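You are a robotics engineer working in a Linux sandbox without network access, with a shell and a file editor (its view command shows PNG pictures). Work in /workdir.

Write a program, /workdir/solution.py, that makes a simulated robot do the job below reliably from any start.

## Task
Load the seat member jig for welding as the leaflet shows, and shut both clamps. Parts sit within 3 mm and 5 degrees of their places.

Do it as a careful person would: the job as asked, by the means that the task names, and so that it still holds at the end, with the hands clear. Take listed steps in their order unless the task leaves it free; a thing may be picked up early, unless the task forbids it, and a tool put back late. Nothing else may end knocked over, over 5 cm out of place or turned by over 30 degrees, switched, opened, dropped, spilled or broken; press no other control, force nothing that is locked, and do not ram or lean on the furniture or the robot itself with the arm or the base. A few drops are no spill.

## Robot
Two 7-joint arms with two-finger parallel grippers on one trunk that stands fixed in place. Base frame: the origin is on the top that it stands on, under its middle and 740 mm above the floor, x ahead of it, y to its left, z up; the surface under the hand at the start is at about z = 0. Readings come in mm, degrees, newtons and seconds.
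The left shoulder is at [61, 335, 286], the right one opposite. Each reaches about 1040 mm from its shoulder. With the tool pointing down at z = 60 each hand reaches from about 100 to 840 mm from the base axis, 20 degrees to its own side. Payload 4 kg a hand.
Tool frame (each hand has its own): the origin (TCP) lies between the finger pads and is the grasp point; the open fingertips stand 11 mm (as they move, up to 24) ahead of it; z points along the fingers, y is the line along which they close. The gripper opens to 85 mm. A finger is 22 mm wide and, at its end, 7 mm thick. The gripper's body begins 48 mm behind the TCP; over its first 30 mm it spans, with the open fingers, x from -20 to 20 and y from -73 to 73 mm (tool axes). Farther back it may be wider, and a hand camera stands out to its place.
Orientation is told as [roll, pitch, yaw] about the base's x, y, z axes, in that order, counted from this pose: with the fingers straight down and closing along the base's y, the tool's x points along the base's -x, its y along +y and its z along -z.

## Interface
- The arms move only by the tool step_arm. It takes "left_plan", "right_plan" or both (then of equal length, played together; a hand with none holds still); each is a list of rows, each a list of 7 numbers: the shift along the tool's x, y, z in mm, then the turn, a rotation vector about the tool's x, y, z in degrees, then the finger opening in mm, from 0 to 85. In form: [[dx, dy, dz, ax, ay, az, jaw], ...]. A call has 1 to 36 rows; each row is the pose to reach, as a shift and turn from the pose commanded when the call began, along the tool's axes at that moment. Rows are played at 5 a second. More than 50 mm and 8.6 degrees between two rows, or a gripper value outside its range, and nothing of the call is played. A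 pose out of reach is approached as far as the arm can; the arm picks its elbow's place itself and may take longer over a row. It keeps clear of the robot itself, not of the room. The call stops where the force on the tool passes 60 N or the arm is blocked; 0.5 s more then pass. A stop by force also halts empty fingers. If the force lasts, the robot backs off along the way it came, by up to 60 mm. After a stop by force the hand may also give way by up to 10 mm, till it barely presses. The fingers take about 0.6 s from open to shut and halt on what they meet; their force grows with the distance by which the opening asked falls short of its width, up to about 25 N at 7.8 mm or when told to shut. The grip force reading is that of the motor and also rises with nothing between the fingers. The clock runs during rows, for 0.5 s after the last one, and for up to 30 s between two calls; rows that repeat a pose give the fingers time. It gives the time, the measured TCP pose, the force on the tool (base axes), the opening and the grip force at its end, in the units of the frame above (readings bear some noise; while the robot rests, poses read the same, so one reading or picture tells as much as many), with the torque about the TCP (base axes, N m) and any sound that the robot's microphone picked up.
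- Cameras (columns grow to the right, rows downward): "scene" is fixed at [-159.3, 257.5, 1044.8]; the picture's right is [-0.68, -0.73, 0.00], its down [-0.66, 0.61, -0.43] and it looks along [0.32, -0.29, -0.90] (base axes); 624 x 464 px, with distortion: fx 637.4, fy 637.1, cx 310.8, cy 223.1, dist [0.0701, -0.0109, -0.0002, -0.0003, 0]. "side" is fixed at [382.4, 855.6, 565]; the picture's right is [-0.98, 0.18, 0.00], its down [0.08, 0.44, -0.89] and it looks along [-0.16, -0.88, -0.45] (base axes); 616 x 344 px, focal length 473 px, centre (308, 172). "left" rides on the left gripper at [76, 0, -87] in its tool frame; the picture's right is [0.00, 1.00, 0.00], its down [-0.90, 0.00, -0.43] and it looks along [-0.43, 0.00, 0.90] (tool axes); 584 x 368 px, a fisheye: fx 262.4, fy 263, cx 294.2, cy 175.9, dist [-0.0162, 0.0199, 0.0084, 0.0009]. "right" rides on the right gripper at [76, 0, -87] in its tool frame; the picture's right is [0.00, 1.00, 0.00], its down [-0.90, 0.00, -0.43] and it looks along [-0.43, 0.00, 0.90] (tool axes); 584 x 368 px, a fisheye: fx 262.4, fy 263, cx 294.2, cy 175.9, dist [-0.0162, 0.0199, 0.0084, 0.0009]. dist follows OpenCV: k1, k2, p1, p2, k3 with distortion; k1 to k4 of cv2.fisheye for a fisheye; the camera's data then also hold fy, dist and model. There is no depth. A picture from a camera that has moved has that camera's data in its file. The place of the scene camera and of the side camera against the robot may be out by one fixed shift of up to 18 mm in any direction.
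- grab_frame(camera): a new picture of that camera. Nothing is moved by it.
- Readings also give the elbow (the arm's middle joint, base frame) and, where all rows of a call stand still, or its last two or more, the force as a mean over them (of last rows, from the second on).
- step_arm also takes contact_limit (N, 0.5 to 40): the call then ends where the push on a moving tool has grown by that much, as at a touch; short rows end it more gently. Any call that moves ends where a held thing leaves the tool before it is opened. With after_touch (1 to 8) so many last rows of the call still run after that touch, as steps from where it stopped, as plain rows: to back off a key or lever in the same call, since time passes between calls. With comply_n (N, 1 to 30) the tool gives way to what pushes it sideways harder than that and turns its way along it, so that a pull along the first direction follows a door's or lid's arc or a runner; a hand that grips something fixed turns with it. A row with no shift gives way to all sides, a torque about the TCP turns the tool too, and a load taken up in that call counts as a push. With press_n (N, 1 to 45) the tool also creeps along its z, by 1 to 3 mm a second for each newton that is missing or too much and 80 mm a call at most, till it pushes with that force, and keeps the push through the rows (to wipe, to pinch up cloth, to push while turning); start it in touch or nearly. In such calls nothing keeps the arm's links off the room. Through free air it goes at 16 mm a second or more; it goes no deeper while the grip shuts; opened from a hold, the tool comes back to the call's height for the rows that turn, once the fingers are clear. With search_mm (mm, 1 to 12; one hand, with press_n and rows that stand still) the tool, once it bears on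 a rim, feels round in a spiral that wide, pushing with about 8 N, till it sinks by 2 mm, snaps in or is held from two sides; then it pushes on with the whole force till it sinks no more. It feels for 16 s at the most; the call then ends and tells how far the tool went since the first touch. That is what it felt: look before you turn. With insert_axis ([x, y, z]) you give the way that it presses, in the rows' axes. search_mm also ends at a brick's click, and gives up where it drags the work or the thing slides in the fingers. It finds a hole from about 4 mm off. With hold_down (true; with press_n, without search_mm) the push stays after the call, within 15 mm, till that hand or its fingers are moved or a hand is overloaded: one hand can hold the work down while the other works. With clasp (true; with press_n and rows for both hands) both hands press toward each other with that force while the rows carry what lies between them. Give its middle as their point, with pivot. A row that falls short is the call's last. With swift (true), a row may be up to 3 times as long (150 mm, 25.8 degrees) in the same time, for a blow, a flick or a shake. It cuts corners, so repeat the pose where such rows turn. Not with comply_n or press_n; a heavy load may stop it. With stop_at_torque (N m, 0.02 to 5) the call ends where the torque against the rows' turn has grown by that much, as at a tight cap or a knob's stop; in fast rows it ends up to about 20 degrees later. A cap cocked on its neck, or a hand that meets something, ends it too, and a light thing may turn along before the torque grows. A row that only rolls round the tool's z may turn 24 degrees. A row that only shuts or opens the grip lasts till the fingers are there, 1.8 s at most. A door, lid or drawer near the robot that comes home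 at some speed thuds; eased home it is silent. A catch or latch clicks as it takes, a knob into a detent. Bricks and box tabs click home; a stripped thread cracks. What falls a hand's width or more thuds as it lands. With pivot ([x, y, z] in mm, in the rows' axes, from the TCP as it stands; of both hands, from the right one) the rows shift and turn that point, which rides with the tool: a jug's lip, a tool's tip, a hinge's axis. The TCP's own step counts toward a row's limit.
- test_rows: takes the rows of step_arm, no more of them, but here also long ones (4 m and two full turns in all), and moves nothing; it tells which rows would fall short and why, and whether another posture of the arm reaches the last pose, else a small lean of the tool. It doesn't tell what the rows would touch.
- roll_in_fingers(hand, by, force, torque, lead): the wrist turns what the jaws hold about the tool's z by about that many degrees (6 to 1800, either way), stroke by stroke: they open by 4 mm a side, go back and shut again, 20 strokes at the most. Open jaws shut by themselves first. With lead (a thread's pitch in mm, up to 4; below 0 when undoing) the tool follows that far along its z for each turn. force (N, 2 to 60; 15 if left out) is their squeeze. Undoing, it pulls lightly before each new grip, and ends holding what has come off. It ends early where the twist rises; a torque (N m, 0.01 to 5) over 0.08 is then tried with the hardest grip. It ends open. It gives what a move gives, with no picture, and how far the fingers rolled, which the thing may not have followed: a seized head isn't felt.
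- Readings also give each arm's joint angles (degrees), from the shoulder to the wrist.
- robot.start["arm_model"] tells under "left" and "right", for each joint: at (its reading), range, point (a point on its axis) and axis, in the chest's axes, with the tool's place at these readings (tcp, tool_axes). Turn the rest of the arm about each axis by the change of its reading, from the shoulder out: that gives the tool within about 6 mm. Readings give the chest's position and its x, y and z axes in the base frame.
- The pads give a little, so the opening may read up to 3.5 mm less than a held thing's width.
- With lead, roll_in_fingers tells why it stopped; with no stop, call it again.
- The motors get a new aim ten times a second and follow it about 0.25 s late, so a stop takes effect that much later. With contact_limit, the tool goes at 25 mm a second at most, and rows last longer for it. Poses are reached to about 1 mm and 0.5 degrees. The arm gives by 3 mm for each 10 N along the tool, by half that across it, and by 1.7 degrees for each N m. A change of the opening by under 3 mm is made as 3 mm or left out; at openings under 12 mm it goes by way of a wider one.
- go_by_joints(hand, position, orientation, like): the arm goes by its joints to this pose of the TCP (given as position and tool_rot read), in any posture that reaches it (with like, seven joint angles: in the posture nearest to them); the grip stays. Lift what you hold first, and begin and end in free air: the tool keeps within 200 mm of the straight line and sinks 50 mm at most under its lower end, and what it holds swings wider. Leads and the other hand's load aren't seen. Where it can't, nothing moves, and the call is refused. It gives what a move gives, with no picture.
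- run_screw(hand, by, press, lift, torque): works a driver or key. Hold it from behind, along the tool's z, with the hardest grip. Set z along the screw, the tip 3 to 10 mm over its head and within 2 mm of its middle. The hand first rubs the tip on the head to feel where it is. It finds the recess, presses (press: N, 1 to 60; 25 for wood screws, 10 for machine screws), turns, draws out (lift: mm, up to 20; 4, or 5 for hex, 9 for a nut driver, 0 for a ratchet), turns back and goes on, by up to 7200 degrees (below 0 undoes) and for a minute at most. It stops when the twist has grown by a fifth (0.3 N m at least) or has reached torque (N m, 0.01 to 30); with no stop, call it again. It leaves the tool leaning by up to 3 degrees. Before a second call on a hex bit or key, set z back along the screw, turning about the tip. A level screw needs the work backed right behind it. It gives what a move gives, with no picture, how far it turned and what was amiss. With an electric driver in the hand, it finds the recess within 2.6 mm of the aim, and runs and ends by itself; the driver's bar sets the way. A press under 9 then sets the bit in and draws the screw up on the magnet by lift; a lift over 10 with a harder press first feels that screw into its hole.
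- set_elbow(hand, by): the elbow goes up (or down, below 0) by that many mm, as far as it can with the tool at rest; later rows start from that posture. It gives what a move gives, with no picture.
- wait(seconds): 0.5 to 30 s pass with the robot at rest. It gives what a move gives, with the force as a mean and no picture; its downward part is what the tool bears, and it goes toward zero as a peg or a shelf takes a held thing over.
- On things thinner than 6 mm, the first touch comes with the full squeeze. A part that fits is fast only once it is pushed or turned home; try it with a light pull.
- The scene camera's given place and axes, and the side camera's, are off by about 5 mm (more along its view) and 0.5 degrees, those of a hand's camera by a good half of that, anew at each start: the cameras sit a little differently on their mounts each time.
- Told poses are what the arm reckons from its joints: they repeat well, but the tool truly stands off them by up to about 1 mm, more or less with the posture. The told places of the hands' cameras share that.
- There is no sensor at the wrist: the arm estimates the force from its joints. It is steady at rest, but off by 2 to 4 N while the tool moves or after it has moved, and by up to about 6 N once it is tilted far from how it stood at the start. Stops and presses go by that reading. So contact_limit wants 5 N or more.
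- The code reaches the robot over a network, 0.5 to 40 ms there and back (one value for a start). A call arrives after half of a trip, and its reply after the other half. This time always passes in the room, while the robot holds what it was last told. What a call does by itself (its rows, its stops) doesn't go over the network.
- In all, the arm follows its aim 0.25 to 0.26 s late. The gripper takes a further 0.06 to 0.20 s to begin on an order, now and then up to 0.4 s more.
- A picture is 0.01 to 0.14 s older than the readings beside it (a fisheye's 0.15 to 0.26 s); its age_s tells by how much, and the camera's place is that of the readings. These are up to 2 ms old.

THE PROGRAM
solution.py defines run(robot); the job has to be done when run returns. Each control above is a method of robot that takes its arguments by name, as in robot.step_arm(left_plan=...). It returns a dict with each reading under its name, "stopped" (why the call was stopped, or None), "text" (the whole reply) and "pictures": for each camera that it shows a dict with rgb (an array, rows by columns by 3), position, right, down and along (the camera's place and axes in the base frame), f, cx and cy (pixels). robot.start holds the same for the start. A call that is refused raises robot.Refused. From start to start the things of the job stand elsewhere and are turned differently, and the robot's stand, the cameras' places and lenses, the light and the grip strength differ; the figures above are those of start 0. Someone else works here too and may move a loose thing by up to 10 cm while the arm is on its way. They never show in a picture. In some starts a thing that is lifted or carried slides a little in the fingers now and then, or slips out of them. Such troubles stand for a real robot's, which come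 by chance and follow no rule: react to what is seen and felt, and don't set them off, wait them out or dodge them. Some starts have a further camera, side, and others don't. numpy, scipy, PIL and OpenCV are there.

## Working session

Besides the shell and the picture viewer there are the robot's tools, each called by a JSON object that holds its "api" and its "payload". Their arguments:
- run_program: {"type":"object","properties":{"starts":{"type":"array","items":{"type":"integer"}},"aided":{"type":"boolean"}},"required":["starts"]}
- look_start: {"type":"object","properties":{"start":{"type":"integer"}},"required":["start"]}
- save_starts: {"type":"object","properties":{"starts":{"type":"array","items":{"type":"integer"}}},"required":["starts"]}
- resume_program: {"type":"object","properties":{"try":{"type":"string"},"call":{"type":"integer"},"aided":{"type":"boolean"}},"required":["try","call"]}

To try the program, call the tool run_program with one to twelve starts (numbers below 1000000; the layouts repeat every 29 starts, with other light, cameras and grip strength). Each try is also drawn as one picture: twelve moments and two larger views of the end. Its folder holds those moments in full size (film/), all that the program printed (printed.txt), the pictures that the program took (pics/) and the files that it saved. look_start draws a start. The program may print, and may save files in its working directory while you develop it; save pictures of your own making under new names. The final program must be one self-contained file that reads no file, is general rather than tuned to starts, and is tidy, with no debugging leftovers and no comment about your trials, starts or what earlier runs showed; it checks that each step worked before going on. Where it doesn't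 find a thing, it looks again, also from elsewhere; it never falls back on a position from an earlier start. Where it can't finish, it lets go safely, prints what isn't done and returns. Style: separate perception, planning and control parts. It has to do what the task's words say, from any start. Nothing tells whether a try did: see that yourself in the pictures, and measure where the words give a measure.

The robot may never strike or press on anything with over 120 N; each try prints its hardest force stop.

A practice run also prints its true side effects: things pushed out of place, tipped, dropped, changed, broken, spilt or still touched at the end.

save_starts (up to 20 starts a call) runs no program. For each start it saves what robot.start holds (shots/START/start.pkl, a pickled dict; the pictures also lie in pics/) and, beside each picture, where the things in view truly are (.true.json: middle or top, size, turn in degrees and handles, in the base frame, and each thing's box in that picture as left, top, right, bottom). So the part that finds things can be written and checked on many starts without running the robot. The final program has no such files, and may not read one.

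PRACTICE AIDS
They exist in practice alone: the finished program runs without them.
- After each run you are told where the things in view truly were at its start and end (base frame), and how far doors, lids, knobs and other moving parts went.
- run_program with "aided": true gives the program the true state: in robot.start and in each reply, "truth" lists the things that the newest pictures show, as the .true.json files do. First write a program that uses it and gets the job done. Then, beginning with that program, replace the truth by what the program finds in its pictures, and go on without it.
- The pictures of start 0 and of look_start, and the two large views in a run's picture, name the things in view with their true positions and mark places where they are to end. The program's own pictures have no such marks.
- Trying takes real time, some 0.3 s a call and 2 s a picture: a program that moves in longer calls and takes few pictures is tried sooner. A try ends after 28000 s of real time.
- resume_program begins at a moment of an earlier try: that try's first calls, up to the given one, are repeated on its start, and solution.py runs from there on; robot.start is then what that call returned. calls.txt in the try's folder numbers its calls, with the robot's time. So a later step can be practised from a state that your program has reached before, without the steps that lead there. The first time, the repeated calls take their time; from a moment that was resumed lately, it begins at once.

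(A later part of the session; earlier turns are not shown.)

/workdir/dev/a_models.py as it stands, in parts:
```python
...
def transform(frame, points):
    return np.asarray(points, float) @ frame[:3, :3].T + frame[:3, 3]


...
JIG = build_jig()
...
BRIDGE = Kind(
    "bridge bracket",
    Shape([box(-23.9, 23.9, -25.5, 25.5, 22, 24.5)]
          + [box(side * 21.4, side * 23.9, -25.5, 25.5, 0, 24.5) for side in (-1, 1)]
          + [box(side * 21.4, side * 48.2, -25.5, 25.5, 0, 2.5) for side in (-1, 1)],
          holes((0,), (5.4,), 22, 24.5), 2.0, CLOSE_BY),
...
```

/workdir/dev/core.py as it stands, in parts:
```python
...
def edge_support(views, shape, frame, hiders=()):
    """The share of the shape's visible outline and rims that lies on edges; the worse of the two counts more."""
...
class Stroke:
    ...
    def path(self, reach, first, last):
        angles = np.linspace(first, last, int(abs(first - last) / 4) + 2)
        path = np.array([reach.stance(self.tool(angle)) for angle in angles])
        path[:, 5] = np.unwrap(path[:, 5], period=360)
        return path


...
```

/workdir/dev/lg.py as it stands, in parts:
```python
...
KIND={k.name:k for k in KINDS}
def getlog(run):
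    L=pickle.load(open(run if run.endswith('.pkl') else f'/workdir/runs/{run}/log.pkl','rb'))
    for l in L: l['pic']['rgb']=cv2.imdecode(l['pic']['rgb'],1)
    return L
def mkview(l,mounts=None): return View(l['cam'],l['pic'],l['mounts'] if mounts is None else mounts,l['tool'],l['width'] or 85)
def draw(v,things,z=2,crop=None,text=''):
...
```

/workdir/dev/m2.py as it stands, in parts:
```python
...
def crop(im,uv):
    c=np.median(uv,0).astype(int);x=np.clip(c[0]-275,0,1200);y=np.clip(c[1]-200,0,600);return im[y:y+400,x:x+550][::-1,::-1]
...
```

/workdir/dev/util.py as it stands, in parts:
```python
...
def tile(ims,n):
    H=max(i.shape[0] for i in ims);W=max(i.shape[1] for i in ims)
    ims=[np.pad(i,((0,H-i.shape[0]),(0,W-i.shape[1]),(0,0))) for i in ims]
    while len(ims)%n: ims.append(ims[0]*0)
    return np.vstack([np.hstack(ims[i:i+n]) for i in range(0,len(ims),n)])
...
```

```bash
cd /workdir; grep -v "seated\|^  t=.*CL" runs/020_start101/debug.txt | cut -c1-260 | tail -52
```

```text
  unreachable nexpr>/move/_ap/approach left [ 111. -142.   22.   -0.   60.   69.] 13 1 is at the shoulder); short by 14.0 mm and 7.0 degrees; no clear posture reaches the last pose from [ 172.  -25.  112.  146.  173.   -9. -103.]
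  unreachable nexpr>/move/_ap/approach left [ 114. -134.   23.   -0.   66.   69.] 7 1 is at the shoulder); short by 32.0 mm and 7.0 degrees; no clear posture reaches the last pose from [ 172.  -25.  112.  146.  173.   -9. -103.]
  approach bridge bracket entry 0 goal tilt 60 NONE 1s
  approach bridge bracket entry 0 goal tilt 60 NONE 1s
  approach bridge bracket entry 0 goal tilt 60 NONE 0s
  approach bridge bracket entry 0 goal tilt 60 NONE 0s
  approach bridge bracket entry 0 goal tilt 60 NONE 0s
  approach bridge bracket entry 0 goal tilt 90 NONE 2s
  approach bridge bracket entry 0 goal tilt 90 NONE 2s
  approach bridge bracket entry 0 goal tilt 90 NONE 2s
  unreachable nexpr>/move/_ap/approach left [ 105. -159.   23.   -0.   -0.   60.] 7 1 is at the shoulder); short by 32.0 mm and 5.0 degrees; another posture of the arm reaches the last [ 172.  -25.  112.  146.  173.   -9. -103.]
  unreachable nexpr>/move/_ap/approach left [ 105. -159.   23.    0.    0.  240.] 19 1 is at the shoulder); short by 17.0 mm and 8.0 degrees; another posture of the arm reaches the last [ 172.  -25.  112.  146.  173.   -9. -103.]
  unreachable nexpr>/move/_ap/approach left [ 106. -157.   25.   -0.   12.   60.] 7 1 is at the shoulder); short by 29.0 mm and 3.0 degrees; another posture of the arm reaches the last [ 172.  -25.  112.  146.  173.   -9. -103.]
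  unreachable nexpr>/move/_ap/approach left [ 106. -157.   25.    0.  -12.  240.] 18 1 is at the shoulder); short by 11.0 mm and 12.0 degrees; another posture of the arm reaches the las [ 172.  -25.  112.  146.  173.   -9. -103.]
  unreachable nexpr>/move/_ap/approach left [ 105. -159.   23.   -0.   -0.   33.] 7 1 is at the shoulder); short by 32.0 mm and 7.0 degrees; another posture of the arm reaches the last [ 172.  -25.  112.  146.  173.   -9. -103.]
  unreachable nexpr>/move/_ap/approach left [ 105. -159.   23.   -0.   -0.   87.] 7 1 is at the shoulder); short by 37.0 mm and 8.0 degrees; another posture of the arm reaches the last [ 172.  -25.  112.  146.  173.   -9. -103.]
  unreachable nexpr>/move/_ap/approach left [ 105. -159.   23.    0.    0.  213.] 17 1 is at the shoulder); short by 17.0 mm and 8.0 degrees; another posture of the arm reaches the last [ 172.  -25.  112.  146.  173.   -9. -103.]
  unreachable nexpr>/move/_ap/approach left [ 105. -159.   27.   -0.    6.   51.] 7 1 is at the shoulder); short by 30.0 mm and 5.0 degrees; another posture of the arm reaches the last [ 172.  -25.  112.  146.  173.   -9. -103.]
  unreachable nexpr>/move/_ap/approach left [ 105. -159.   27.   -0.    6.   69.] 8 1 is at the shoulder); short by 29.0 mm and 4.0 degrees; another posture of the arm reaches the last [ 172.  -25.  112.  146.  173.   -9. -103.]
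  unreachable nexpr>/move/_ap/approach left [ 104. -160.   27.   -0.   -6.   51.] 7 1 is at the shoulder); short by 32.0 mm and 6.0 degrees; another posture of the arm reaches the last [ 172.  -25.  112.  146.  173.   -9. -103.]
  unreachable nexpr>/move/_ap/approach left [ 104. -160.   27.   -0.   -6.   69.] 7 1 is at the shoulder); short by 32.0 mm and 6.0 degrees; another posture of the arm reaches the last [ 172.  -25.  112.  146.  173.   -9. -103.]
  unreachable nexpr>/move/_ap/approach left [ 104. -161.   25.    0.   12.  240.] 19 1 is at the shoulder); short by 17.0 mm and 8.0 degrees; another posture of the arm reaches the last [ 172.  -25.  112.  146.  173.   -9. -103.]
  unreachable move/_ap/approach/use/go left [173. 640. 380.   0.   0. 250.] 29 1 is at the shoulder); short by 17.0 mm and 12.0 degrees; another posture of the arm reaches the las [ 172.  -25.  112.  146.  173.   -9. -103.]
  unreachable move/_ap/approach/use/go left [173. 640. 380.   0.   0. 250.] 22 1 is at the shoulder); short by 30.0 mm and 10.0 degrees; another posture of the arm reaches the las [ 172.  -25.  112.  146.  173.   -9. -103.]
  unreachable move/_ap/approach/use/go left [173. 640. 380.   0.   0. 250.] 30 1 is at the shoulder); short by 38.0 mm and 0.0 degrees; another posture of the arm reaches the last [ 172.  -25.  112.  146.  173.   -9. -103.]
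  approach bridge bracket entry 0 goal tilt 180 right axis 1 skew 0 gap 73.0 [   0.  -30. -120.] [   0.  -30. -120.] 8s
  #97 confirm bridge bracket [-0.6 -0.3  0.   0.  -0.   0. ] 0.75
  t=1165 do/load/rearrange/move/take/set_jaws/_pl right [] [ 108.5 -154.7   28.9] [  -0.2  -29.8 -119.8] F [ 1.3  1.3 -4.4] w 0.0 stopped in row 2 (right hand): the held thing left the tool
  #98 gripped bridge bracket NONE true-est [-10.2   4.1   0.3] tilt 180 support 0.34
the fingers didn't get hold of the bridge bracket
  unreachable htings/look_round/use/go left [173. 640. 380.   0.   0. 250.] 29 1 is at the shoulder); short by 17.0 mm and 12.0 degrees; another posture of the arm reaches the las [ 172.  -25.  112.  146.  173.   -9. -103.]
  unreachable htings/look_round/use/go left [173. 640. 380.   0.   0. 250.] 22 1 is at the shoulder); short by 30.0 mm and 10.0 degrees; another posture of the arm reaches the las [ 172.  -25.  112.  146.  173.   -9. -103.]
  unreachable htings/look_round/use/go left [173. 640. 380.   0.   0. 250.] 30 1 is at the shoulder); short by 38.0 mm and 0.0 degrees; another posture of the arm reaches the last [ 172.  -25.  112.  146.  173.   -9. -103.]
  unreachable htings/look_round/use/go left [173. 640. 380.   0.   0. 250.] 29 1 is at the shoulder); short by 17.0 mm and 12.0 degrees; another posture of the arm reaches the las [ 172.  -25.  112.  146.  173.   -9. -103.]
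  unreachable htings/look_round/use/go left [173. 640. 380.   0.   0. 250.] 22 1 is at the shoulder); short by 30.0 mm and 10.0 degrees; another posture of the arm reaches the las [ 172.  -25.  112.  146.  173.   -9. -103.]
  unreachable htings/look_round/use/go left [173. 640. 380.   0.   0. 250.] 30 1 is at the shoulder); short by 38.0 mm and 0.0 degrees; another posture of the arm reaches the last [ 172.  -25.  112.  146.  173.   -9. -103.]
  #[99, 100] finds [('bridg', 180, [56.0, -188.0, 12.0], 0.8)] true set()
  unreachable search/look_round/use/go left [173. 640. 380.   0.   0. 250.] 29 1 is at the shoulder); short by 17.0 mm and 12.0 degrees; another posture of the arm reaches the las [ 172.  -25.  112.  146.  173.   -9. -103.]
  unreachable search/look_round/use/go left [173. 640. 380.   0.   0. 250.] 22 1 is at the shoulder); short by 30.0 mm and 10.0 degrees; another posture of the arm reaches the las [ 172.  -25.  112.  146.  173.   -9. -103.]
  unreachable search/look_round/use/go left [173. 640. 380.   0.   0. 250.] 30 1 is at the shoulder); short by 38.0 mm and 0.0 degrees; another posture of the arm reaches the last [ 172.  -25.  112.  146.  173.   -9. -103.]
  unreachable search/look_round/use/go left [173. 640. 380.   0.   0. 250.] 29 1 is at the shoulder); short by 17.0 mm and 12.0 degrees; another posture of the arm reaches the las [ 172.  -25.  112.  146.  173.   -9. -103.]
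  unreachable search/look_round/use/go left [173. 640. 380.   0.   0. 250.] 22 1 is at the shoulder); short by 30.0 mm and 10.0 degrees; another posture of the arm reaches the las [ 172.  -25.  112.  146.  173.   -9. -103.]
  unreachable search/look_round/use/go left [173. 640. 380.   0.   0. 250.] 30 1 is at the shoulder); short by 38.0 mm and 0.0 degrees; another posture of the arm reaches the last [ 172.  -25.  112.  146.  173.   -9. -103.]
  unreachable search/look_round/use/go left [173. 640. 380.   0.   0. 250.] 29 1 is at the shoulder); short by 17.0 mm and 12.0 degrees; another posture of the arm reaches the las [ 172.  -25.  112.  146.  172.   -9. -103.]
  unreachable search/look_round/use/go left [173. 640. 380.   0.   0. 250.] 22 1 is at the shoulder); short by 30.0 mm and 10.0 degrees; another posture of the arm reaches the las [ 172.  -25.  112.  146.  172.   -9. -103.]
  unreachable search/look_round/use/go left [173. 640. 380.   0.   0. 250.] 30 1 is at the shoulder); short by 38.0 mm and 0.0 degrees; another posture of the arm reaches the last [ 172.  -25.  112.  146.  172.   -9. -103.]
  unreachable ch/look_round/look_at/go right [  97. -108.  124.    0.  -30.  270.] 9 row 8: the arm would meet the other arm; short by 4.0 mm and 6.0 degrees; no clear posture reaches t [ 20.  20.  -9. 138. -24.  47. -24.]
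  t=1207 do/load/search/look_round/look_at/go/travel/_pl right [] [ 104.3 -111.6  144. ] [ -9.5 -28.7 -97.3] F [-0.4 -0.7 -1.5] w 73.2 stopped in row 18 (left hand): the arm was blocked (hand on the other arm); the commanded pose is now the meas
the right hand was stopped on its way: stopped in row 18 (left hand): the arm was blocked (hand on the other arm)
the bridge bracket couldn't be loaded
Not done: loading the bridge bracket, shutting the red clamp, shutting the yellow clamp
cpu 395
```

```bash
cd /workdir; for s in 102 103; do echo == $s; grep -v "seated\|^  t=.*CL" runs/020_start$s/debug.txt | cut -c1-220 | tail -16; done
```

```text
== 102
  approach angle bracket entry 0 goal tilt 0 left axis 0 skew 0 gap 24.7 [  -0.   -0. -136.] [   0.   -0. -150.] 1s
  #89 confirm angle bracket [-0.3 -0.5 -0.   0.   0.   0.2] 0.83
  #90 gripped angle bracket [-0.1 -0.8  0.1  0.   0.   0.3] true-est [0.5 0.2 0.1] tilt 0 support 0.87
  #91 held angle bracket change [-0.1  0.  -0.7 -0.   0.3 -0. ] support 0.82 true-est [ 0.2  0.8 -0.7] tilt 1
  #[92, 93] finds [('angle', 0, [-59.0, -180.0, 21.0], 0.84)] true {((-58.0, -180.0, 21.0), 0)}
  #[94, 95, 96] confirm_find ('angle', 0, [-59.0, -180.0, 21.0], 0.83)
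  approach weld nut entry 19 goal tilt 0 NONE 1s
  approach weld nut entry 0 goal tilt 0 NONE 0s
  approach weld nut entry 0 goal tilt 0 NONE 0s
  approach weld nut entry 0 goal tilt 0 NONE 0s
  approach weld nut entry 0 goal tilt 90 NONE 1s
  approach weld nut entry 0 goal tilt 90 NONE 1s
  approach weld nut entry 0 goal tilt 90 NONE 1s
the second weld nut couldn't be loaded
Not done: loading the second weld nut, loading the angle bracket, loading the bridge bracket, shutting the red clamp, shutting the yellow clamp
cpu 353
== 103
  #[33, 34] finds [] true {((-35.0, -0.0, 43.0), 0), ((-33.0, -14.0, 48.0), 90)}
  #[33, 34, 35, 36, 37] finds [('weld ', 80, [109.0, 124.0, 13.0], 0.46)] true {((-35.0, -0.0, 43.0), 0), ((-33.0, -14.0, 48.0), 90)}
  #[38, 39, 40] confirm_find REJECTED
  #[41, 42, 43, 44, 45] finds [] true {((-35.0, -0.0, 43.0), 0), ((-33.0, -14.0, 48.0), 90)}
  #[46, 47, 48, 49] finds [('weld ', 90, [-33.0, -14.0, 47.0], 0.74), ('weld ', 50, [-35.0, 1.0, 62.0], 0.49), ('weld ', 90, [-38.0, -8.0, 62.0], 0.47)] true {((-35.0, -0.0, 43.0), 0), ((-33.0, -14.0, 48.0), 90)}
  #[50, 51, 52] confirm_find ('weld ', 90, [-33.0, -15.0, 48.0], 0.7)
  approach weld nut entry 19 goal tilt 0 NONE 1s
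  approach weld nut entry 0 goal tilt 0 NONE 0s
  approach weld nut entry 0 goal tilt 0 NONE 0s
  approach weld nut entry 0 goal tilt 0 NONE 0s
  approach weld nut entry 0 goal tilt 90 NONE 2s
  approach weld nut entry 0 goal tilt 90 NONE 3s
  approach weld nut entry 0 goal tilt 90 NONE 3s
the second weld nut couldn't be loaded
Not done: loading the second weld nut, loading the angle bracket, loading the bridge bracket, shutting the red clamp, shutting the yellow clamp
cpu 120
```

```bash
cd /workdir; grep -v "seated\|^  t=.*CL" runs/020_start101/debug.txt | awk '/unreachable/{c++; if(c>2) next} !/unreachable/{c=0} {print}' | cut -c1-250 | sed -n '14,75p'
```

```text
  #35 held channel change [-0.1 -0.   6.4 -0.  -0.7 -0.1] support 0.73 true-est [0.7 0.7 0.7] tilt 0
  #36 held channel change [ 0.   0.1 -0.1 -0.  -0.3  0. ] support 0.83 true-est [0.2 0.3 0.3] tilt 0
  approach weld nut entry 19 goal tilt 0 right axis 1 skew 0 gap 41.0 [-0.  0.  1.] [-0.  0. -0.] 1s
  #38 confirm weld nut [ 0.4  0.3 -0.  -0.  -0.  -0.7] 0.84
  #39 gripped weld nut [-0.3 -0.1  0.  -0.  -0.   0. ] true-est [-0.1 -0.6  0.5] tilt 0 support 0.66
  #40 held weld nut change [ 0.3  0.1 -0.8 -0.  -1.   0. ] support 0.82 true-est [ 0.4 -0.8 -0.9] tilt 0
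  #41 held weld nut change [ 0.3  0.  -0.  -0.  -0.7  0. ] support 0.8 true-est [ 0.4  0.1 -0.6] tilt 1
  approach weld nut entry 19 goal tilt 0 right axis 0 skew 0 gap 41.0 [ -0.   0. -11.] [-0.  0. -0.] 1s
  #43 confirm weld nut [ 0.2 -0.3 -0.  -0.   0.  -2.5] 0.81
  #44 gripped weld nut [-0.  -0.2  0.  -0.   0.   0. ] true-est [0.  0.  0.5] tilt 0 support 0.8
  t=461 do/_dl/deliver/go/travel/_pl right [] [131.7 117.8  88.7] [ 0.3  0.  -9.8] F [ 0.2  1.3 -1.8] w 0.0 stopped in row 5 (right hand): the held thing left the tool
the right hand was stopped on its way: stopped in row 5 (right hand): the held thing left the tool
  #[45, 46] finds [('weld ', 0, [-248.0, -175.0, 5.0], 0.75)] true {((-248.0, -175.0, 5.0), 180), ((-36.0, 0.0, 43.0), 0)}
  #[47, 48, 49] confirm_find ('weld ', 0, [-248.0, -175.0, 5.0], 0.75)
  approach weld nut entry 19 goal tilt 0 right axis 1 skew 0 gap 41.0 [ 0. -0. 27.] [-0.  0. -0.] 1s
  #50 confirm weld nut [-0.3  0.1 -0.  -0.  -0.   0.8] 0.81
  #51 gripped weld nut [ 0.2  0.   0.   0.  -0.  -0. ] true-est [ 0.3 -0.1  0.3] tilt 180 support 0.85
  #52 held weld nut change [ 0.2 -0.1 -0.3 -0.  -0.8  0. ] support 0.82 true-est [ 0.3 -0.6 -0.2] tilt 180
  #53 held weld nut change [ 0.4  0.   0.3 -0.  -1.   0. ] support 0.78 true-est [-0.2 -1.  -0.2] tilt 180
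  approach angle bracket entry 24 goal tilt 0 right axis 0 skew 0 gap 24.7 [  -0.    6. -134.] [  0.   6. 180.] 3s
  #55 confirm angle bracket [ 0.1  0.2 -0.   0.   0.   0.4] 0.81
  #56 gripped angle bracket [ 0.2  0.2 -0.   0.  -0.  -0. ] true-est [-0.2 -0.2  0.3] tilt 0 support 0.81
  #57 held angle bracket change [-0.2  0.  -0.3 -0.   0.4  0.1] support 0.76 true-est [ 0.5 -0.   0.6] tilt 0
  #58 held angle bracket change [ 0.3  0.2 -0.7 -0.6 -1.  -0.1] support 0.73 true-est [0.5 0.6 0.1] tilt 0
  unreachable nexpr>/move/_ap/approach left [ 228. -389.   29.   -0.   18.  146.] 31 row 29: the arm would meet the other arm; short by 19.0 mm and 3.0 degrees; no clear posture reaches [-134.   13.  -78.   89.   12.   88.  -14.]
  approach bridge bracket entry 20 goal tilt 0 left axis 0 skew 0 gap 70.0 [ -0.  12. 146.] [  0.  12. 180.] 3s
  #60 confirm bridge bracket [-0.  -0.4  0.   0.   0.  -0.1] 0.72
  #61 gripped bridge bracket [-0.5 -0.   0.1 -0.   0.  -0. ] true-est [0.4 0.1 0.7] tilt 0 support 0.8
  t=616 do/_dl/set_jaws/_pl left [] [ 222.6 -220.6  210.8] [  0.   12.1 179.9] F [ 0.1 -0.5  1.1] w 70.5  heard: thud
INJECTED drop of bridge bracket at [120. -62. 241.]
  #[62, 63] finds [('bridg', 180, [85.0, -167.0, 12.0], 0.72)] true {((85.0, -167.0, 13.0), 180)}
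  #[64, 65, 66] confirm_find ('bridg', 180, [86.0, -167.0, 13.0], 0.75)
  approach bridge bracket entry 20 goal tilt 0 NONE 0s
  approach bridge bracket entry 0 goal tilt 0 NONE 0s
  approach bridge bracket entry 0 goal tilt 0 NONE 0s
  approach bridge bracket entry 0 goal tilt 0 NONE 0s
  approach bridge bracket entry 0 goal tilt 60 NONE 2s
  approach bridge bracket entry 0 goal tilt 60 left axis 1 skew 18 gap 85.0 [ 0. 60. 70.] [  0. -60. 120.] 2s
  #67 confirm bridge bracket [-1.9  0.4 -0.   0.   0.  -0.1] 0.82
  #68 gripped bridge bracket NONE true-est [-7.9 -2.6 -0.3] tilt 179 support 0.17
the fingers didn't get hold of the bridge bracket
  unreachable gs/look_round/look_at/go left [ 118. -186.  213.    0.    0.  225.] 16 row 9: the arm would meet the robot's body; short by 8.0 mm and 12.0 degrees; another posture of the [  88.   33.    8.   80.  175.  -68. -155.]
  unreachable gs/look_round/look_at/go left [ 118. -186.  213.    0.    0.  225.] 16 row 5: the arm would meet the robot's body; short by 4.0 mm and 5.0 degrees; another posture of the  [  88.   33.    8.   80.  175.  -68. -155.]
  #[69, 70] finds [('bridg', 180, [89.0, -174.0, 12.0], 0.71)] true set()
  unreachable ch/look_round/look_at/go left [  64. -176.  124.   -0.  -30.  -15.] 5 row 4: the arm would meet the robot's body; short by 21.0 mm and 10.0 degrees; another posture of th [101.  35.  30.  80. 163. -70. -10.]
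  unreachable ch/look_round/look_at/go left [  64. -176.  124.   -0.  -30.  -15.] 6 row 3: the arm would meet the robot's body; short by 4.0 mm and 3.0 degrees; another posture of the  [101.  35.  30.  80. 163. -70. -10.]
  #[71, 72, 73] confirm_find ('bridg', 180, [88.0, -174.0, 13.0], 0.75)
  approach bridge bracket entry 20 goal tilt 0 NONE 0s
  approach bridge bracket entry 0 goal tilt 0 NONE 0s
  approach bridge bracket entry 0 goal tilt 0 NONE 0s
  approach bridge bracket entry 0 goal tilt 0 NONE 0s
  approach bridge bracket entry 0 goal tilt 60 NONE 0s
  approach bridge bracket entry 0 goal tilt 60 NONE 0s
  approach bridge bracket entry 0 goal tilt 60 NONE 0s
  approach bridge bracket entry 0 goal tilt 60 NONE 1s
  unreachable nexpr>/move/_ap/approach left [ 114. -170.   22.    0.   60.   79.] 29 row 25: the arm would meet the robot's body; short by 38.0 mm and 9.0 degrees; another posture of th [   4.   23.  106.   92.  158.  -94. -149.]
  approach bridge bracket entry 0 goal tilt 60 NONE 5s
  approach bridge bracket entry 0 goal tilt 60 NONE 2s
  approach bridge bracket entry 0 goal tilt 90 NONE 2s
  approach bridge bracket entry 0 goal tilt 90 NONE 2s
  approach bridge bracket entry 0 goal tilt 90 NONE 2s
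  unreachable nexpr>/move/_ap/approach left [ 111. -189.   23.   -0.    0.  241.] 27 1 is at the shoulder); short by 14.0 mm and 0.0 degrees; another posture of the arm reaches the last [   4.   23.  106.   92.  158.  -94. -149.]
```

```bash
cd /workdir; for s in 107 108; do echo == $s; grep -v "seated\|^  t=.*CL" runs/020_start$s/debug.txt | awk '/unreachable/{c++; if(c>1) next} !/unreachable/{c=0} {print}' | cut -c1-200 | head -64; done
```

```text
== 107
  #11 loose: [('chann', 0, [-23.0, -175.0, 8.0], 0.57), ('angle', 0, [-228.0, -201.0, 21.0], 0.55), ('weld ', 0, [-321.0, 34.0, 5.0], 0.58), ('weld ', 0, [-335.0, -116.0, 5.0], 0.54)]
LACKING bridge bracket {((215.0, -81.0, 13.0), 0)}
  #[12, 13, 14, 15, 16] finds [] true {((215.0, -81.0, 13.0), 0)}
  #[17, 18, 19, 20] finds [] true {((215.0, -81.0, 13.0), 0)}
  #[21, 22, 23, 24] finds [] true {((215.0, -81.0, 13.0), 0)}
  #[25, 26, 27, 28] finds [] true {((215.0, -81.0, 13.0), 0)}
  #[29, 30, 31, 32] finds [] true {((215.0, -81.0, 13.0), 0)}
  approach channel entry 45 goal tilt 0 left axis 1 skew 0 gap 80.0 [   0.   -0. -166.] [   0.    0. -135.] 1s
  #33 confirm channel [ 0.1 -0.8  0.  -0.  -0.  -0.4] 0.88
  #34 gripped channel [ 0.1 -0.3 -0.  -0.  -0.  -0.1] true-est [-1.8  0.5 -0. ] tilt 0 support 0.81
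  #35 held channel change [ 0.2 -0.2 -0.2 -0.  -0.2  0.1] support 0.84 true-est [-1.4 -0.8 -0.3] tilt 0
  #36 held channel change [ 0.1  0.1  0.   0.  -0.2  0. ] support 0.85 true-est [-1.1 -0.8 -0.1] tilt 0
  #[38, 39] finds [('bridg', 0, [216.0, -82.0, 12.0], 0.53)] true {((215.0, -81.0, 13.0), 0)}
  #[40, 41, 42] confirm_find ('bridg', 0, [216.0, -81.0, 13.0], 0.52)
  approach weld nut entry 19 goal tilt 0 left axis 0 skew 0 gap 41.0 [  0. -30. 118.] [ -0. -30. 135.] 5s
  #43 confirm weld nut [-0.3 -0.7 -0.  -0.   0.  -4.2] 0.57
  #44 gripped weld nut [ 0.   0.2  0.   0.  -0.   0. ] true-est [-0.6  1.9  0.5] tilt 0 support 0.74
INJECTED drop of weld nut at [-56. -16. 135.]
  #[45, 46] finds [] true {((-59.0, -11.0, 43.0), 0), ((-335.0, -115.0, 5.0), 0)}
  #[45, 46, 47, 48, 49] finds [('weld ', 0, [-58.0, -12.0, 42.0], 0.58), ('weld ', 0, [-57.0, -16.0, 49.0], 0.45)] true {((-59.0, -11.0, 43.0), 0), ((-335.0, -115.0, 5.0), 0)}
  #[50, 51, 52] confirm_find ('weld ', 0, [-58.0, -12.0, 42.0], 0.67)
  approach weld nut entry 19 goal tilt 0 left axis 0 skew 0 gap 41.0 [  0.   0. 132.] [   0.    0. -135.] 4s
  #53 confirm weld nut [ 0.1  0.4 -0.   0.  -0.   4.3] 0.6
  #54 gripped weld nut [-0.1 -0.2  0.  -0.   0.  -0. ] true-est [-0.6  0.2  0.5] tilt 0 support 0.8
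  #55 held weld nut change [-0.1 -0.1 -0.   0.   0.  -0. ] support 0.76 true-est [-1.2 -0.1  0. ] tilt 0
  #56 held weld nut change [  8.3   0.   13.4   0.  -41.8  -0. ] support 0.56 true-est [3.  4.7 7.3] tilt 0
  #57 held weld nut change [  6.2  -0.    4.2   0.  -21.2   0. ] support 0.49 true-est [5.5 6.7 6.7] tilt 0
the weld nut has shifted too far in the fingers
  #58 held weld nut change [ 0.1 -0.   0.2  0.  -0.4  0. ] support 0.56 true-est [5.6 6.8 6.8] tilt 0
  #59 held weld nut change [-2.2 -0.   1.1 -0.  -0.5  0. ] support 0.67 true-est [-3.  -0.  15.2] tilt 63
  #[60, 61] finds [('weld ', 90, [-66.0, -138.0, 9.0], 0.56)] true {((-66.0, -137.0, 10.0), 90), ((-59.0, -11.0, 43.0), 0)}
  #[62, 63, 64] confirm_find ('weld ', 90, [-65.0, -138.0, 8.0], 0.63)
  approach weld nut entry 19 goal tilt 0 NONE 4s
  approach weld nut entry 19 goal tilt 0 NONE 0s
  approach weld nut entry 0 goal tilt 0 NONE 18s
  approach weld nut entry 0 goal tilt 0 NONE 18s
  approach weld nut entry 0 goal tilt 0 NONE 20s
  approach weld nut entry 0 goal tilt 0 left axis 0 skew 45 gap 48.8700576850888 [   0.  -36. -105.] [  0.  54. -90.] 1s
  #65 confirm weld nut [-0.4 -0.   0.4  0.  -3.3 -0. ] 0.61
  #66 gripped weld nut NONE true-est [-2.3 -4.2  2.7] tilt 89 support 0.2
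the fingers didn't get hold of the weld nut
  #[67, 68] finds [('weld ', 90, [-69.0, -140.0, 9.0], 0.68)] true {((-70.0, -139.0, 10.0), 90), ((-59.0, -11.0, 43.0), 0)}
  #[69, 70, 71] confirm_find ('weld ', 90, [-69.0, -140.0, 9.0], 0.69)
  approach weld nut entry 19 goal tilt 0 NONE 4s
  approach weld nut entry 19 goal tilt 0 NONE 0s
  approach weld nut entry 0 goal tilt 0 NONE 18s
  approach weld nut entry 0 goal tilt 0 NONE 17s
  approach weld nut entry 0 goal tilt 0 NONE 18s
  approach weld nut entry 0 goal tilt 0 left axis 0 skew 0 gap 41.0 [ -0. -36. 163.] [ 0. 54. 60.] 0s
  #72 confirm weld nut [-0.9 -0.  -1.   0.   3.5  0. ] 0.76
  #73 gripped weld nut [-0.1  0.1 -0.6  0.   0.  -0. ] true-est [ 0.3 -0.8  1.2] tilt 90 support 0.66
  #74 held weld nut change [-1.4  0.1  0.9 -0.  -0.7 -0. ] support 0.71 true-est [0.  0.4 3. ] tilt 180
  #[75, 76] finds [('weld ', 0, [-60.0, -141.0, 4.0], 0.67)] true {((-60.0, -140.0, 5.0), 180), ((-59.0, -11.0, 43.0), 0)}
  #[77, 78, 79] confirm_find ('weld ', 0, [-60.0, -141.0, 4.0], 0.64)
  approach weld nut entry 19 goal tilt 0 NONE 4s
  approach weld nut entry 19 goal tilt 0 left axis 1 skew 0 gap 41.0 [ 0. -0. 57.] [-0. -0. 45.] 1s
  #80 confirm weld nut [ 0.1  0.8  0.   0.  -0.   3.4] 0.69
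  #81 gripped weld nut NONE true-est [50.7 49.7  0.8] tilt 180 support 0.16
the fingers didn't get hold of the weld nut
  #[82, 83] finds [('weld ', 0, [11.0, -142.0, 4.0], 0.71)] true {((11.0, -141.0, 5.0), 180), ((-59.0, -11.0, 43.0), 0)}
  #[84, 85, 86] confirm_find ('weld ', 0, [11.0, -142.0, 4.0], 0.7)
  approach weld nut entry 19 goal tilt 0 NONE 3s
  approach weld nut entry 19 goal tilt 0 left axis 0 skew 0 gap 41.0 [  0.  -0. 151.] [   0.    0. -135.] 1s
  #87 confirm weld nut [-0.4  0.3 -0.   0.   0.   2.5] 0.62
== 108
  #14 loose: [('chann', 0, [124.0, -207.0, 8.0], 0.66), ('bridg', 0, [-48.0, -142.0, 12.0], 0.7), ('angle', 0, [-196.0, -213.0, 21.0], 0.65), ('weld ', 0, [-239.0, -32.0, 4.0], 0.64), ('weld ', 0, [-3
  approach channel entry 45 goal tilt 0 left axis 1 skew 0 gap 80.0 [-0. 30. -1.] [ 0. 30. 90.] 4s
  #15 confirm channel [-1.3 -1.2  0.   0.   0.  -0.4] 0.85
  #16 gripped channel [-0.1 -0.5  0.1 -0.  -0.  -0.1] true-est [-0.6 -0.1  0. ] tilt 0 support 0.82
  #17 held channel change [ 0.2  0.2 -0.2  0.   0.1 -0. ] support 0.81 true-est [ 0.3 -1.1  0. ] tilt 0
  #18 held channel change [ 0.3  0.2 -0.4  0.  -0.3 -0. ] support 0.87 true-est [ 0.  -1.7 -0.7] tilt 0
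  approach weld nut entry 19 goal tilt 0 left axis 1 skew 0 gap 31.0 [  0. -36.  42.] [  0. -36.  -0.] 2s
  #20 confirm weld nut [ 1.1  0.9  0.  -0.  -0.   1.3] 0.85
  #21 gripped weld nut [ 0.3 -0.   0.1 -0.   0.  -0. ] true-est [-0.1 -1.3  0.3] tilt 0 support 0.69
INJECTED drop of weld nut at [-54. -19. 173.]
  #[22, 23] finds [] true {((-54.0, -16.0, 43.0), 0), ((-325.0, -105.0, 5.0), 0)}
  #[22, 23, 24, 25, 26] finds [('weld ', 0, [-54.0, -16.0, 43.0], 0.69), ('weld ', 90, [-49.0, -16.0, 52.0], 0.49)] true {((-54.0, -16.0, 43.0), 0), ((-325.0, -105.0, 5.0), 0)}
  #[27, 28, 29] confirm_find ('weld ', 0, [-54.0, -16.0, 43.0], 0.69)
  approach weld nut entry 19 goal tilt 0 right axis 1 skew 0 gap 41.0 [  -0.    0. -159.] [ -0.   0. -90.] 5s
  #30 confirm weld nut [-0.7 -0.4 -0.  -0.   0.   1. ] 0.74
  #31 gripped weld nut [ 0.3  0.  -0.  -0.   0.  -0. ] true-est [ 0.7 -0.3  0.5] tilt 0 support 0.78
  #32 held weld nut change [-0.2  0.1  0.4 -0.   0.5  0. ] support 0.71 true-est [-0.   0.3  0.9] tilt 0
  #33 held weld nut change [-0.2  0.  -0.3  0.   0.4 -0. ] support 0.65 true-est [0.4 0.3 0.9] tilt 2
  t=328 do/_dl/deliver/lower/rub/_pl right [] [284.7 -69.1  73.5] [ -0.1  -0.4 -89.9] F [0.9 0.2 3.2] w 18.8 
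  #34 held weld nut change [-0.2  0.  -0.  -0.   0.3  0. ] support 0.65 true-est [0.4 0.2 0.2] tilt 2
  #35 held weld nut change [-0.2  0.   0.2  0.   0.4 -0. ] support 0.63 true-est [-0.7  0.3  0.8] tilt 2
  #36 held weld nut change [-0.1  0.   0.2  0.   0.3 -0. ] support 0.69 true-est [-0.5 -0.1  1.4] tilt 1
  t=344 do/_dl/deliver/lower/rub/_pl right [] [285.3 -68.3  73.7] [  0.3  -1.5 -89.8] F [-0.8 -0.8  3.4] w 18.8 
  #37 held weld nut change [-0.2  0.   0.   0.   0.3 -0. ] support 0.69 true-est [-0.5 -0.   1.4] tilt 2
  #38 held weld nut change [-11.7  -0.    2.1  -0.   42.7  -0. ] support 0.62 true-est [ 0.4 -1.9 -5.4] tilt 1
the weld nut has shifted too far in the fingers
  #39 held weld nut change [-0.1 -0.   0.1  0.   0.3 -0. ] support 0.71 true-est [ 0.3 -1.9 -5.4] tilt 1
  #40 held weld nut change [-1.4  0.   3.4  0.  14.  -0. ] support 0.67 true-est [ 5.7 -0.  -1. ] tilt 43
the weld nut has shifted too far in the fingers
  #41 held weld nut change [ 0.3  0.  -0.1  0.  -1.4 -0. ] support 0.85 true-est [ 5.6 -0.1 -1. ] tilt 43
there is no room to put the weld nut down
  #42 held weld nut change [ 0.1 -0.  -0.  -0.  -0.4  0. ] support 0.88 true-est [ 5.5 -0.1 -1. ] tilt 43
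there is no room to put the weld nut down
  #43 held weld nut change [ 0.  -0.  -0.  -0.  -0.1  0. ] support 0.88 true-est [ 5.5 -0.1 -1. ] tilt 43
there is no room to put the weld nut down
  #44 held weld nut change [ 0. -0. -0. -0. -0.  0.] support 0.83 true-est [ 5.5 -0.1 -1. ] tilt 43
there is no room to put the weld nut down
  #45 held weld nut change [-0. -0. -0. -0.  0.  0.] support 0.86 true-est [ 5.5 -0.1 -1. ] tilt 43
there is no room to put the weld nut down
the first weld nut couldn't be loaded
  #46 held weld nut change [ 0. -0.  0. -0. -0.  0.] support 0.86 true-est [ 5.5 -0.1 -1. ] tilt 43
there is no room to put the weld nut down
Not done: loading the first weld nut, loading the second weld nut, loading the angle bracket, loading the bridge bracket, shutting the red clamp, shutting the yellow clamp
cpu 73
```

```bash
cd /workdir; cat > dev/crop.py <<'EOF'
import sys;sys.path.insert(0,'/workdir/dev')
from lg import *
# usage: crop.py ZOOM HALF RUN:n,n,n ...
z=float(sys.argv[1]);h=int(sys.argv[2]);ims=[]
for a in sys.argv[3:]:
    run,ns=a.split(':');L=getlog(run)
    for n in map(int,ns.split(',')):
        l=L[n];v=mkview(l);th=[]
        if 'seen' in l: th.append((KIND[l['kind']].shape,l['seen']))
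        if 'held1' in l: th.append((KIND[l['kind']].shape,l['tool']@l['held1']))
        c=transform(th[0][1],th[0][0].middle) if th else transform(l['tool'],(0,0,30))
        ims.append(draw(v,th,z,(c,h,h),text=f"{run[-3:]} #{n}"))
cv2.imwrite('/workdir/pics/a.png',tile(ims,max(1,int(1700/(2*h)))))
EOF
python dev/crop.py 4 200 020_start107:54,55,56,57 020_start108:31,32,33,38; grep "CL" runs/020_start108/debug.txt | sed -n '4,14p' | cut -c1-200;  grep "CL" runs/020_start107/debug.txt | sed -n '4,10p' | cut -c1-200
```

```text
  t=177 do/take/line_to/_pl left CL [243.1 131.4  27.3] [  0.1 -36.   42.1] F [-3.4 -0.4  0.1] w 31.6 
  t=304 do/take/line_to/_pl right CL [175.4 223.2  25.1] [   0.     0.  -158.8] F [0.9 0.7 0.9] w 40.9 
  t=319 do/_dl/deliver/lower/line_to/_pl right CL [284.4 -69.3  89.2] [  0.   -0.5 -89.8] F [0.6 0.1 0.2] w 19.3 
  t=322 do/_dl/deliver/lower/line_to/_pl right CL [284.5 -69.1  73.6] [  0.   -0.5 -89.8] F [ 0.2 -0.4 -0.1] w 18.8 stopped in row 10 (right hand): the force on the tool changed by as much as was aske
  t=329 do/_dl/deliver/lower/line_to/_pl right CL [284.6 -69.1  73.5] [ -0.2  -0.5 -89.8] F [ 0.3 -0.1  0.8] w 18.8 stopped in row 4 (right hand): the force on the tool changed by as much as was asked
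  t=335 do/_dl/deliver/lower/line_to/_pl right CL [284.6 -68.8  89.6] [ -0.1  -1.5 -89.8] F [1.  1.3 0.5] w 18.8 
  t=338 do/_dl/deliver/lower/line_to/_pl right CL [285.3 -68.8  73.5] [  0.1  -1.3 -89.8] F [-0.1  0.4  1.5] w 18.8 stopped in row 10 (right hand): the force on the tool changed by as much as was aske
  t=345 do/_dl/deliver/lower/line_to/_pl right CL [285.2 -68.3  73.7] [  0.3  -1.6 -89.8] F [-0.7  0.   0.8] w 18.8 stopped in row 4 (right hand): the force on the tool changed by as much as was asked
  t=376 let_go/line_to/_pl right CL [179.9 181.   28.6] [  0.1 -45.4   0.1] F [1.8 0.2 1.7] w 18.8 stopped in row 5 (right hand): the force on the tool changed by as much as was asked; the commanded p
  t=330 do/take/line_to/_pl left CL [187.1 206.5  29. ] [  0.1 -29.9 116.7] F [ 0.4 -2.6  1.3] w 41.6 
  t=441 do/take/line_to/_pl left CL [281.6  94.4  26.7] [  0.1   0.1 133.5] F [-0.1  0.1  2.1] w 40.8 
  t=456 do/_dl/deliver/lower/line_to/_pl left CL [409.9 389.2  89.5] [   0.1    0.1 -135. ] F [-0.6  0.3  2.9] w 19.2 
  t=459 do/_dl/deliver/lower/line_to/_pl left CL [410.7 389.6  64.8] [   0.1    0.2 -135. ] F [0.2 0.2 3.4] w 19.2 
  t=485 do/load/recover/set_down/_dl/deliver/lower/line_to/_pl left CL [473.8 262.6  35.4] [  -0.1   63.8 -150.3] F [-3.6  0.2  3.2] w 19.2 
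  t=487 do/load/recover/set_down/_dl/deliver/lower/line_to/_pl left CL [473.9 262.6  28.3] [  -0.1   63.8 -150.3] F [-3.2  1.4  2.6] w 19.2 
  t=554 do/load/rearrange/move/take/line_to/_pl left CL [493.3 290.4  26.9] [   0.2  -36.  -106. ] F [-0.4 -1.2  3.9] w 49.1 
```

View /workdir/pics/a.png

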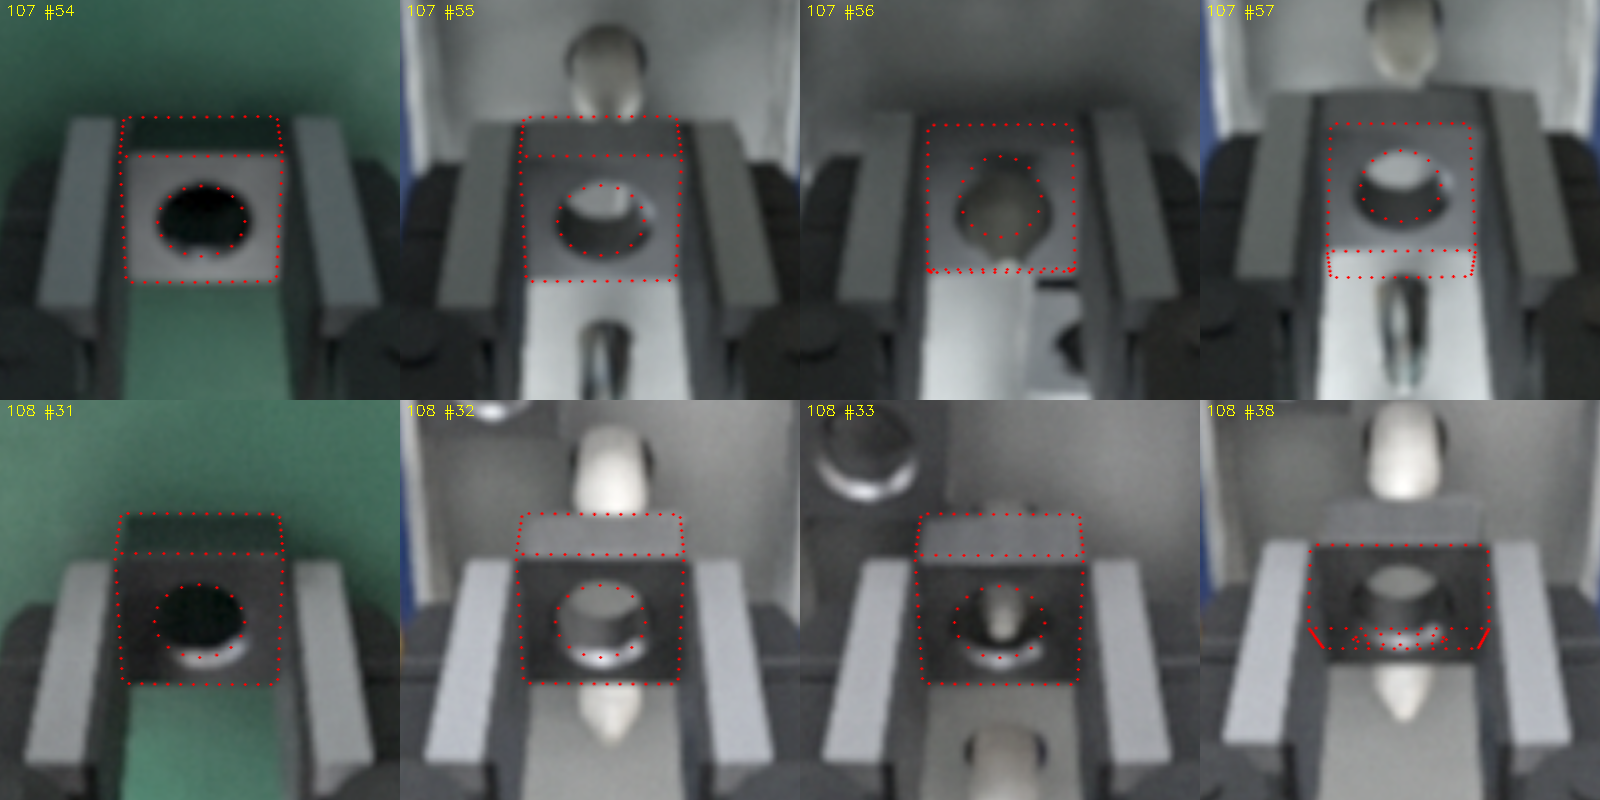

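```bash
cd /workdir; cat dev/t42.py; cat dev/util.py | head -40; ls runs | grep -E "^01[3-7]|^020" | tr '\n' ' '
```

```text
import sys;sys.path.insert(0,'dev')
from lg import *
import lg
ims=[]
o=lg.fit_in_fingers;S=[]
def f(*a):
    r=o(*a);S.append(round(r[1],2));return r
lg.fit_in_fingers=f
for r in sorted(glob.glob(sys.argv[1])):
    L=pickle.load(open(r+'/log.pkl','rb'))
    for n,l in enumerate(L):
        if 'held1' not in l or l['width']<1: continue
        l['pic']['rgb']=cv2.imdecode(l['pic']['rgb'],1);v=mkview(l);kind=KIND[l['kind']]
        k=[(JIG,l['jig'])]+[(st.kind.shape,l['seated'][st.name]) for st in SEATS if st.name in l['seated']]
        if edge_support([v],kind.shape,l['tool']@l['held1'],k)>.69: continue
        S.clear();h=fit_held(v,kind,l['held0'],k);F=l['tool']@h
        T=[t for t in l['truth'] or [] if kind.name in t['name']];m=transform(F,kind.shape.middle);t=min(T,key=lambda t:np.linalg.norm(m-t['centre']),default=None)
        print(r[5:],n,kind.name,S,twist_of(h@inverse(l['held0'])).round(1),t and ((t['centre']-m).round(1),t['tilt'],round(np.degrees(np.arccos(min(1,F[2,2]))))),flush=True)
        if len(S)>1: ims.append(draw(v,[(kind.shape,F)],2,(m,200,130),f'{r[5:]} #{n}'))
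cv2.imwrite('pics/a.png',tile(ims[:20],4))
import pickle,cv2,numpy as np,json,glob
def project(p,X):
    X=np.asarray(X,float); d=X-np.asarray(p['position'])
    x=d@np.asarray(p['right']);y=d@np.asarray(p['down']);z=d@np.asarray(p['along'])
    m=p.get('model');k=p.get('dist');fy=p.get('fy',p['f'])
    if m=='fisheye':
        r=np.hypot(x,y)+1e-9;t=np.arctan2(r,z);t2=t*t
        s=t*(1+t2*(k[0]+t2*(k[1]+t2*(k[2]+t2*k[3]))))/r;a=x*s;b=y*s
    else:
        z=np.maximum(z,1e-3);a=x/z;b=y/z
        if m=='radial':
            r2=a*a+b*b;s=1+r2*(k[0]+r2*(k[1]+r2*k[4]))
            a,b=a*s+2*k[2]*a*b+k[3]*(r2+2*a*a),b*s+k[2]*(r2+2*b*b)+2*k[3]*a*b
    return np.stack([p['f']*a+p['cx'],fy*b+p['cy']],-1)
def warp(p,o,u,v,w,h,res):
    a,b=np.meshgrid((np.arange(int(w/res))+.5)*res-w/2,(np.arange(int(h/res))+.5)*res-h/2)
    X=np.array(o,float)+a[...,None]*np.array(u,float)+b[...,None]*np.array(v,float)
    uv=project(p,X).astype(np.float32)
    return cv2.remap(np.ascontiguousarray(p['rgb'][:,:,::-1]),uv[...,0],uv[...,1],cv2.INTER_CUBIC)
def truth(s):
    th={}
    for f in sorted(glob.glob(f'/workdir/shots/{s}/pics/*.true.json')):
        for t in json.load(open(f))['things']: th[(t['name'],tuple(t['centre']))]=t
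    return list(th.values())
def start(s): return pickle.load(open(f'/workdir/shots/{s}/start.pkl','rb'))
def tile(ims,n):
    H=max(i.shape[0] for i in ims);W=max(i.shape[1] for i in ims)
    ims=[np.pad(i,((0,H-i.shape[0]),(0,W-i.shape[1]),(0,0))) for i in ims]
    while len(ims)%n: ims.append(ims[0]*0)
    return np.vstack([np.hstack(ims[i:i+n]) for i in range(0,len(ims),n)])
def grid(im,w,h,res,x0=0,y0=0,step=10,flip=True):
    im=im.copy();ov=im.copy()
    for x in np.arange(np.ceil((x0-w/2)/step)*step,x0+w/2,step):
        c=int(round((x-x0+w/2)/res-.5));cv2.line(ov,(c,0),(c,im.shape[0]),(255,255,255),1)
        if x%(2*step)==0: cv2.putText(im,str(int(x)),(c-12,12),0,.4,(0,255,255),1);cv2.putText(ov,str(int(x)),(c-12,12),0,.4,(0,255,255),1)
    for y in np.arange(np.ceil((y0-h/2)/step)*step,y0+h/2,step):
        r=int(round((h/2-(y-y0))/res-.5));cv2.line(ov,(0,r),(im.shape[1],r),(255,255,255),1)
        if y%(2*step)==0: cv2.putText(im,str(int(y)),(0,r+4),0,.4,(0,255,255),1);cv2.putText(ov,str(int(y)),(0,r+4),0,.4,(0,255,255),1)
    return cv2.addWeighted(im,.8,ov,.2,0)
def gam(im,g=.65): return (255*(im/255.)**g).astype(np.uint8)
013_start1 013_start10 013_start11 013_start12 013_start14 013_start15 013_start16 013_start17 013_start18 013_start2 013_start4 013_start7 014_start0 014_start19 014_start2 014_start20 014_start21 014_start22 014_start23 014_start24 014_start25 014_start26 014_start27 014_start28 015_start30 015_start33 015_start34 015_start37 015_start38 015_start39 015_start41 015_start44 015_start45 015_start47 015_start48 015_start52 016_start30 017_start0 017_start10 017_start20 017_start21 017_start28 017_start33 020_start0 020_start101 020_start102 020_start103 020_start104 020_start105 020_start106 020_start107 020_start108 020_start109 
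```

```bash
cd /workdir; cat > dev/t43.py <<'EOF'
from lg import *
L=getlog('020_start107');ims=[]
for n in (8,9,10,40,41,42):
    l=L[n];v=mkview(l,L[42]['mounts'])
    f=[f for k,f in L[43]['loose'] if 'bridge' in k][0]
    ims.append(draw(v,[(BRIDGE.shape,f)],3,(f[:3,3],270,200),text=f'{n} {edge_support([v],BRIDGE.shape,f,[(JIG,l["jig"])]):.2f} jig {edge_support([v],JIG,l["jig"]):.2f}'))
cv2.imwrite('/workdir/pics/a.png',tile(ims,3))
EOF
cd dev; python t43.py
```

```text
(no output)
```

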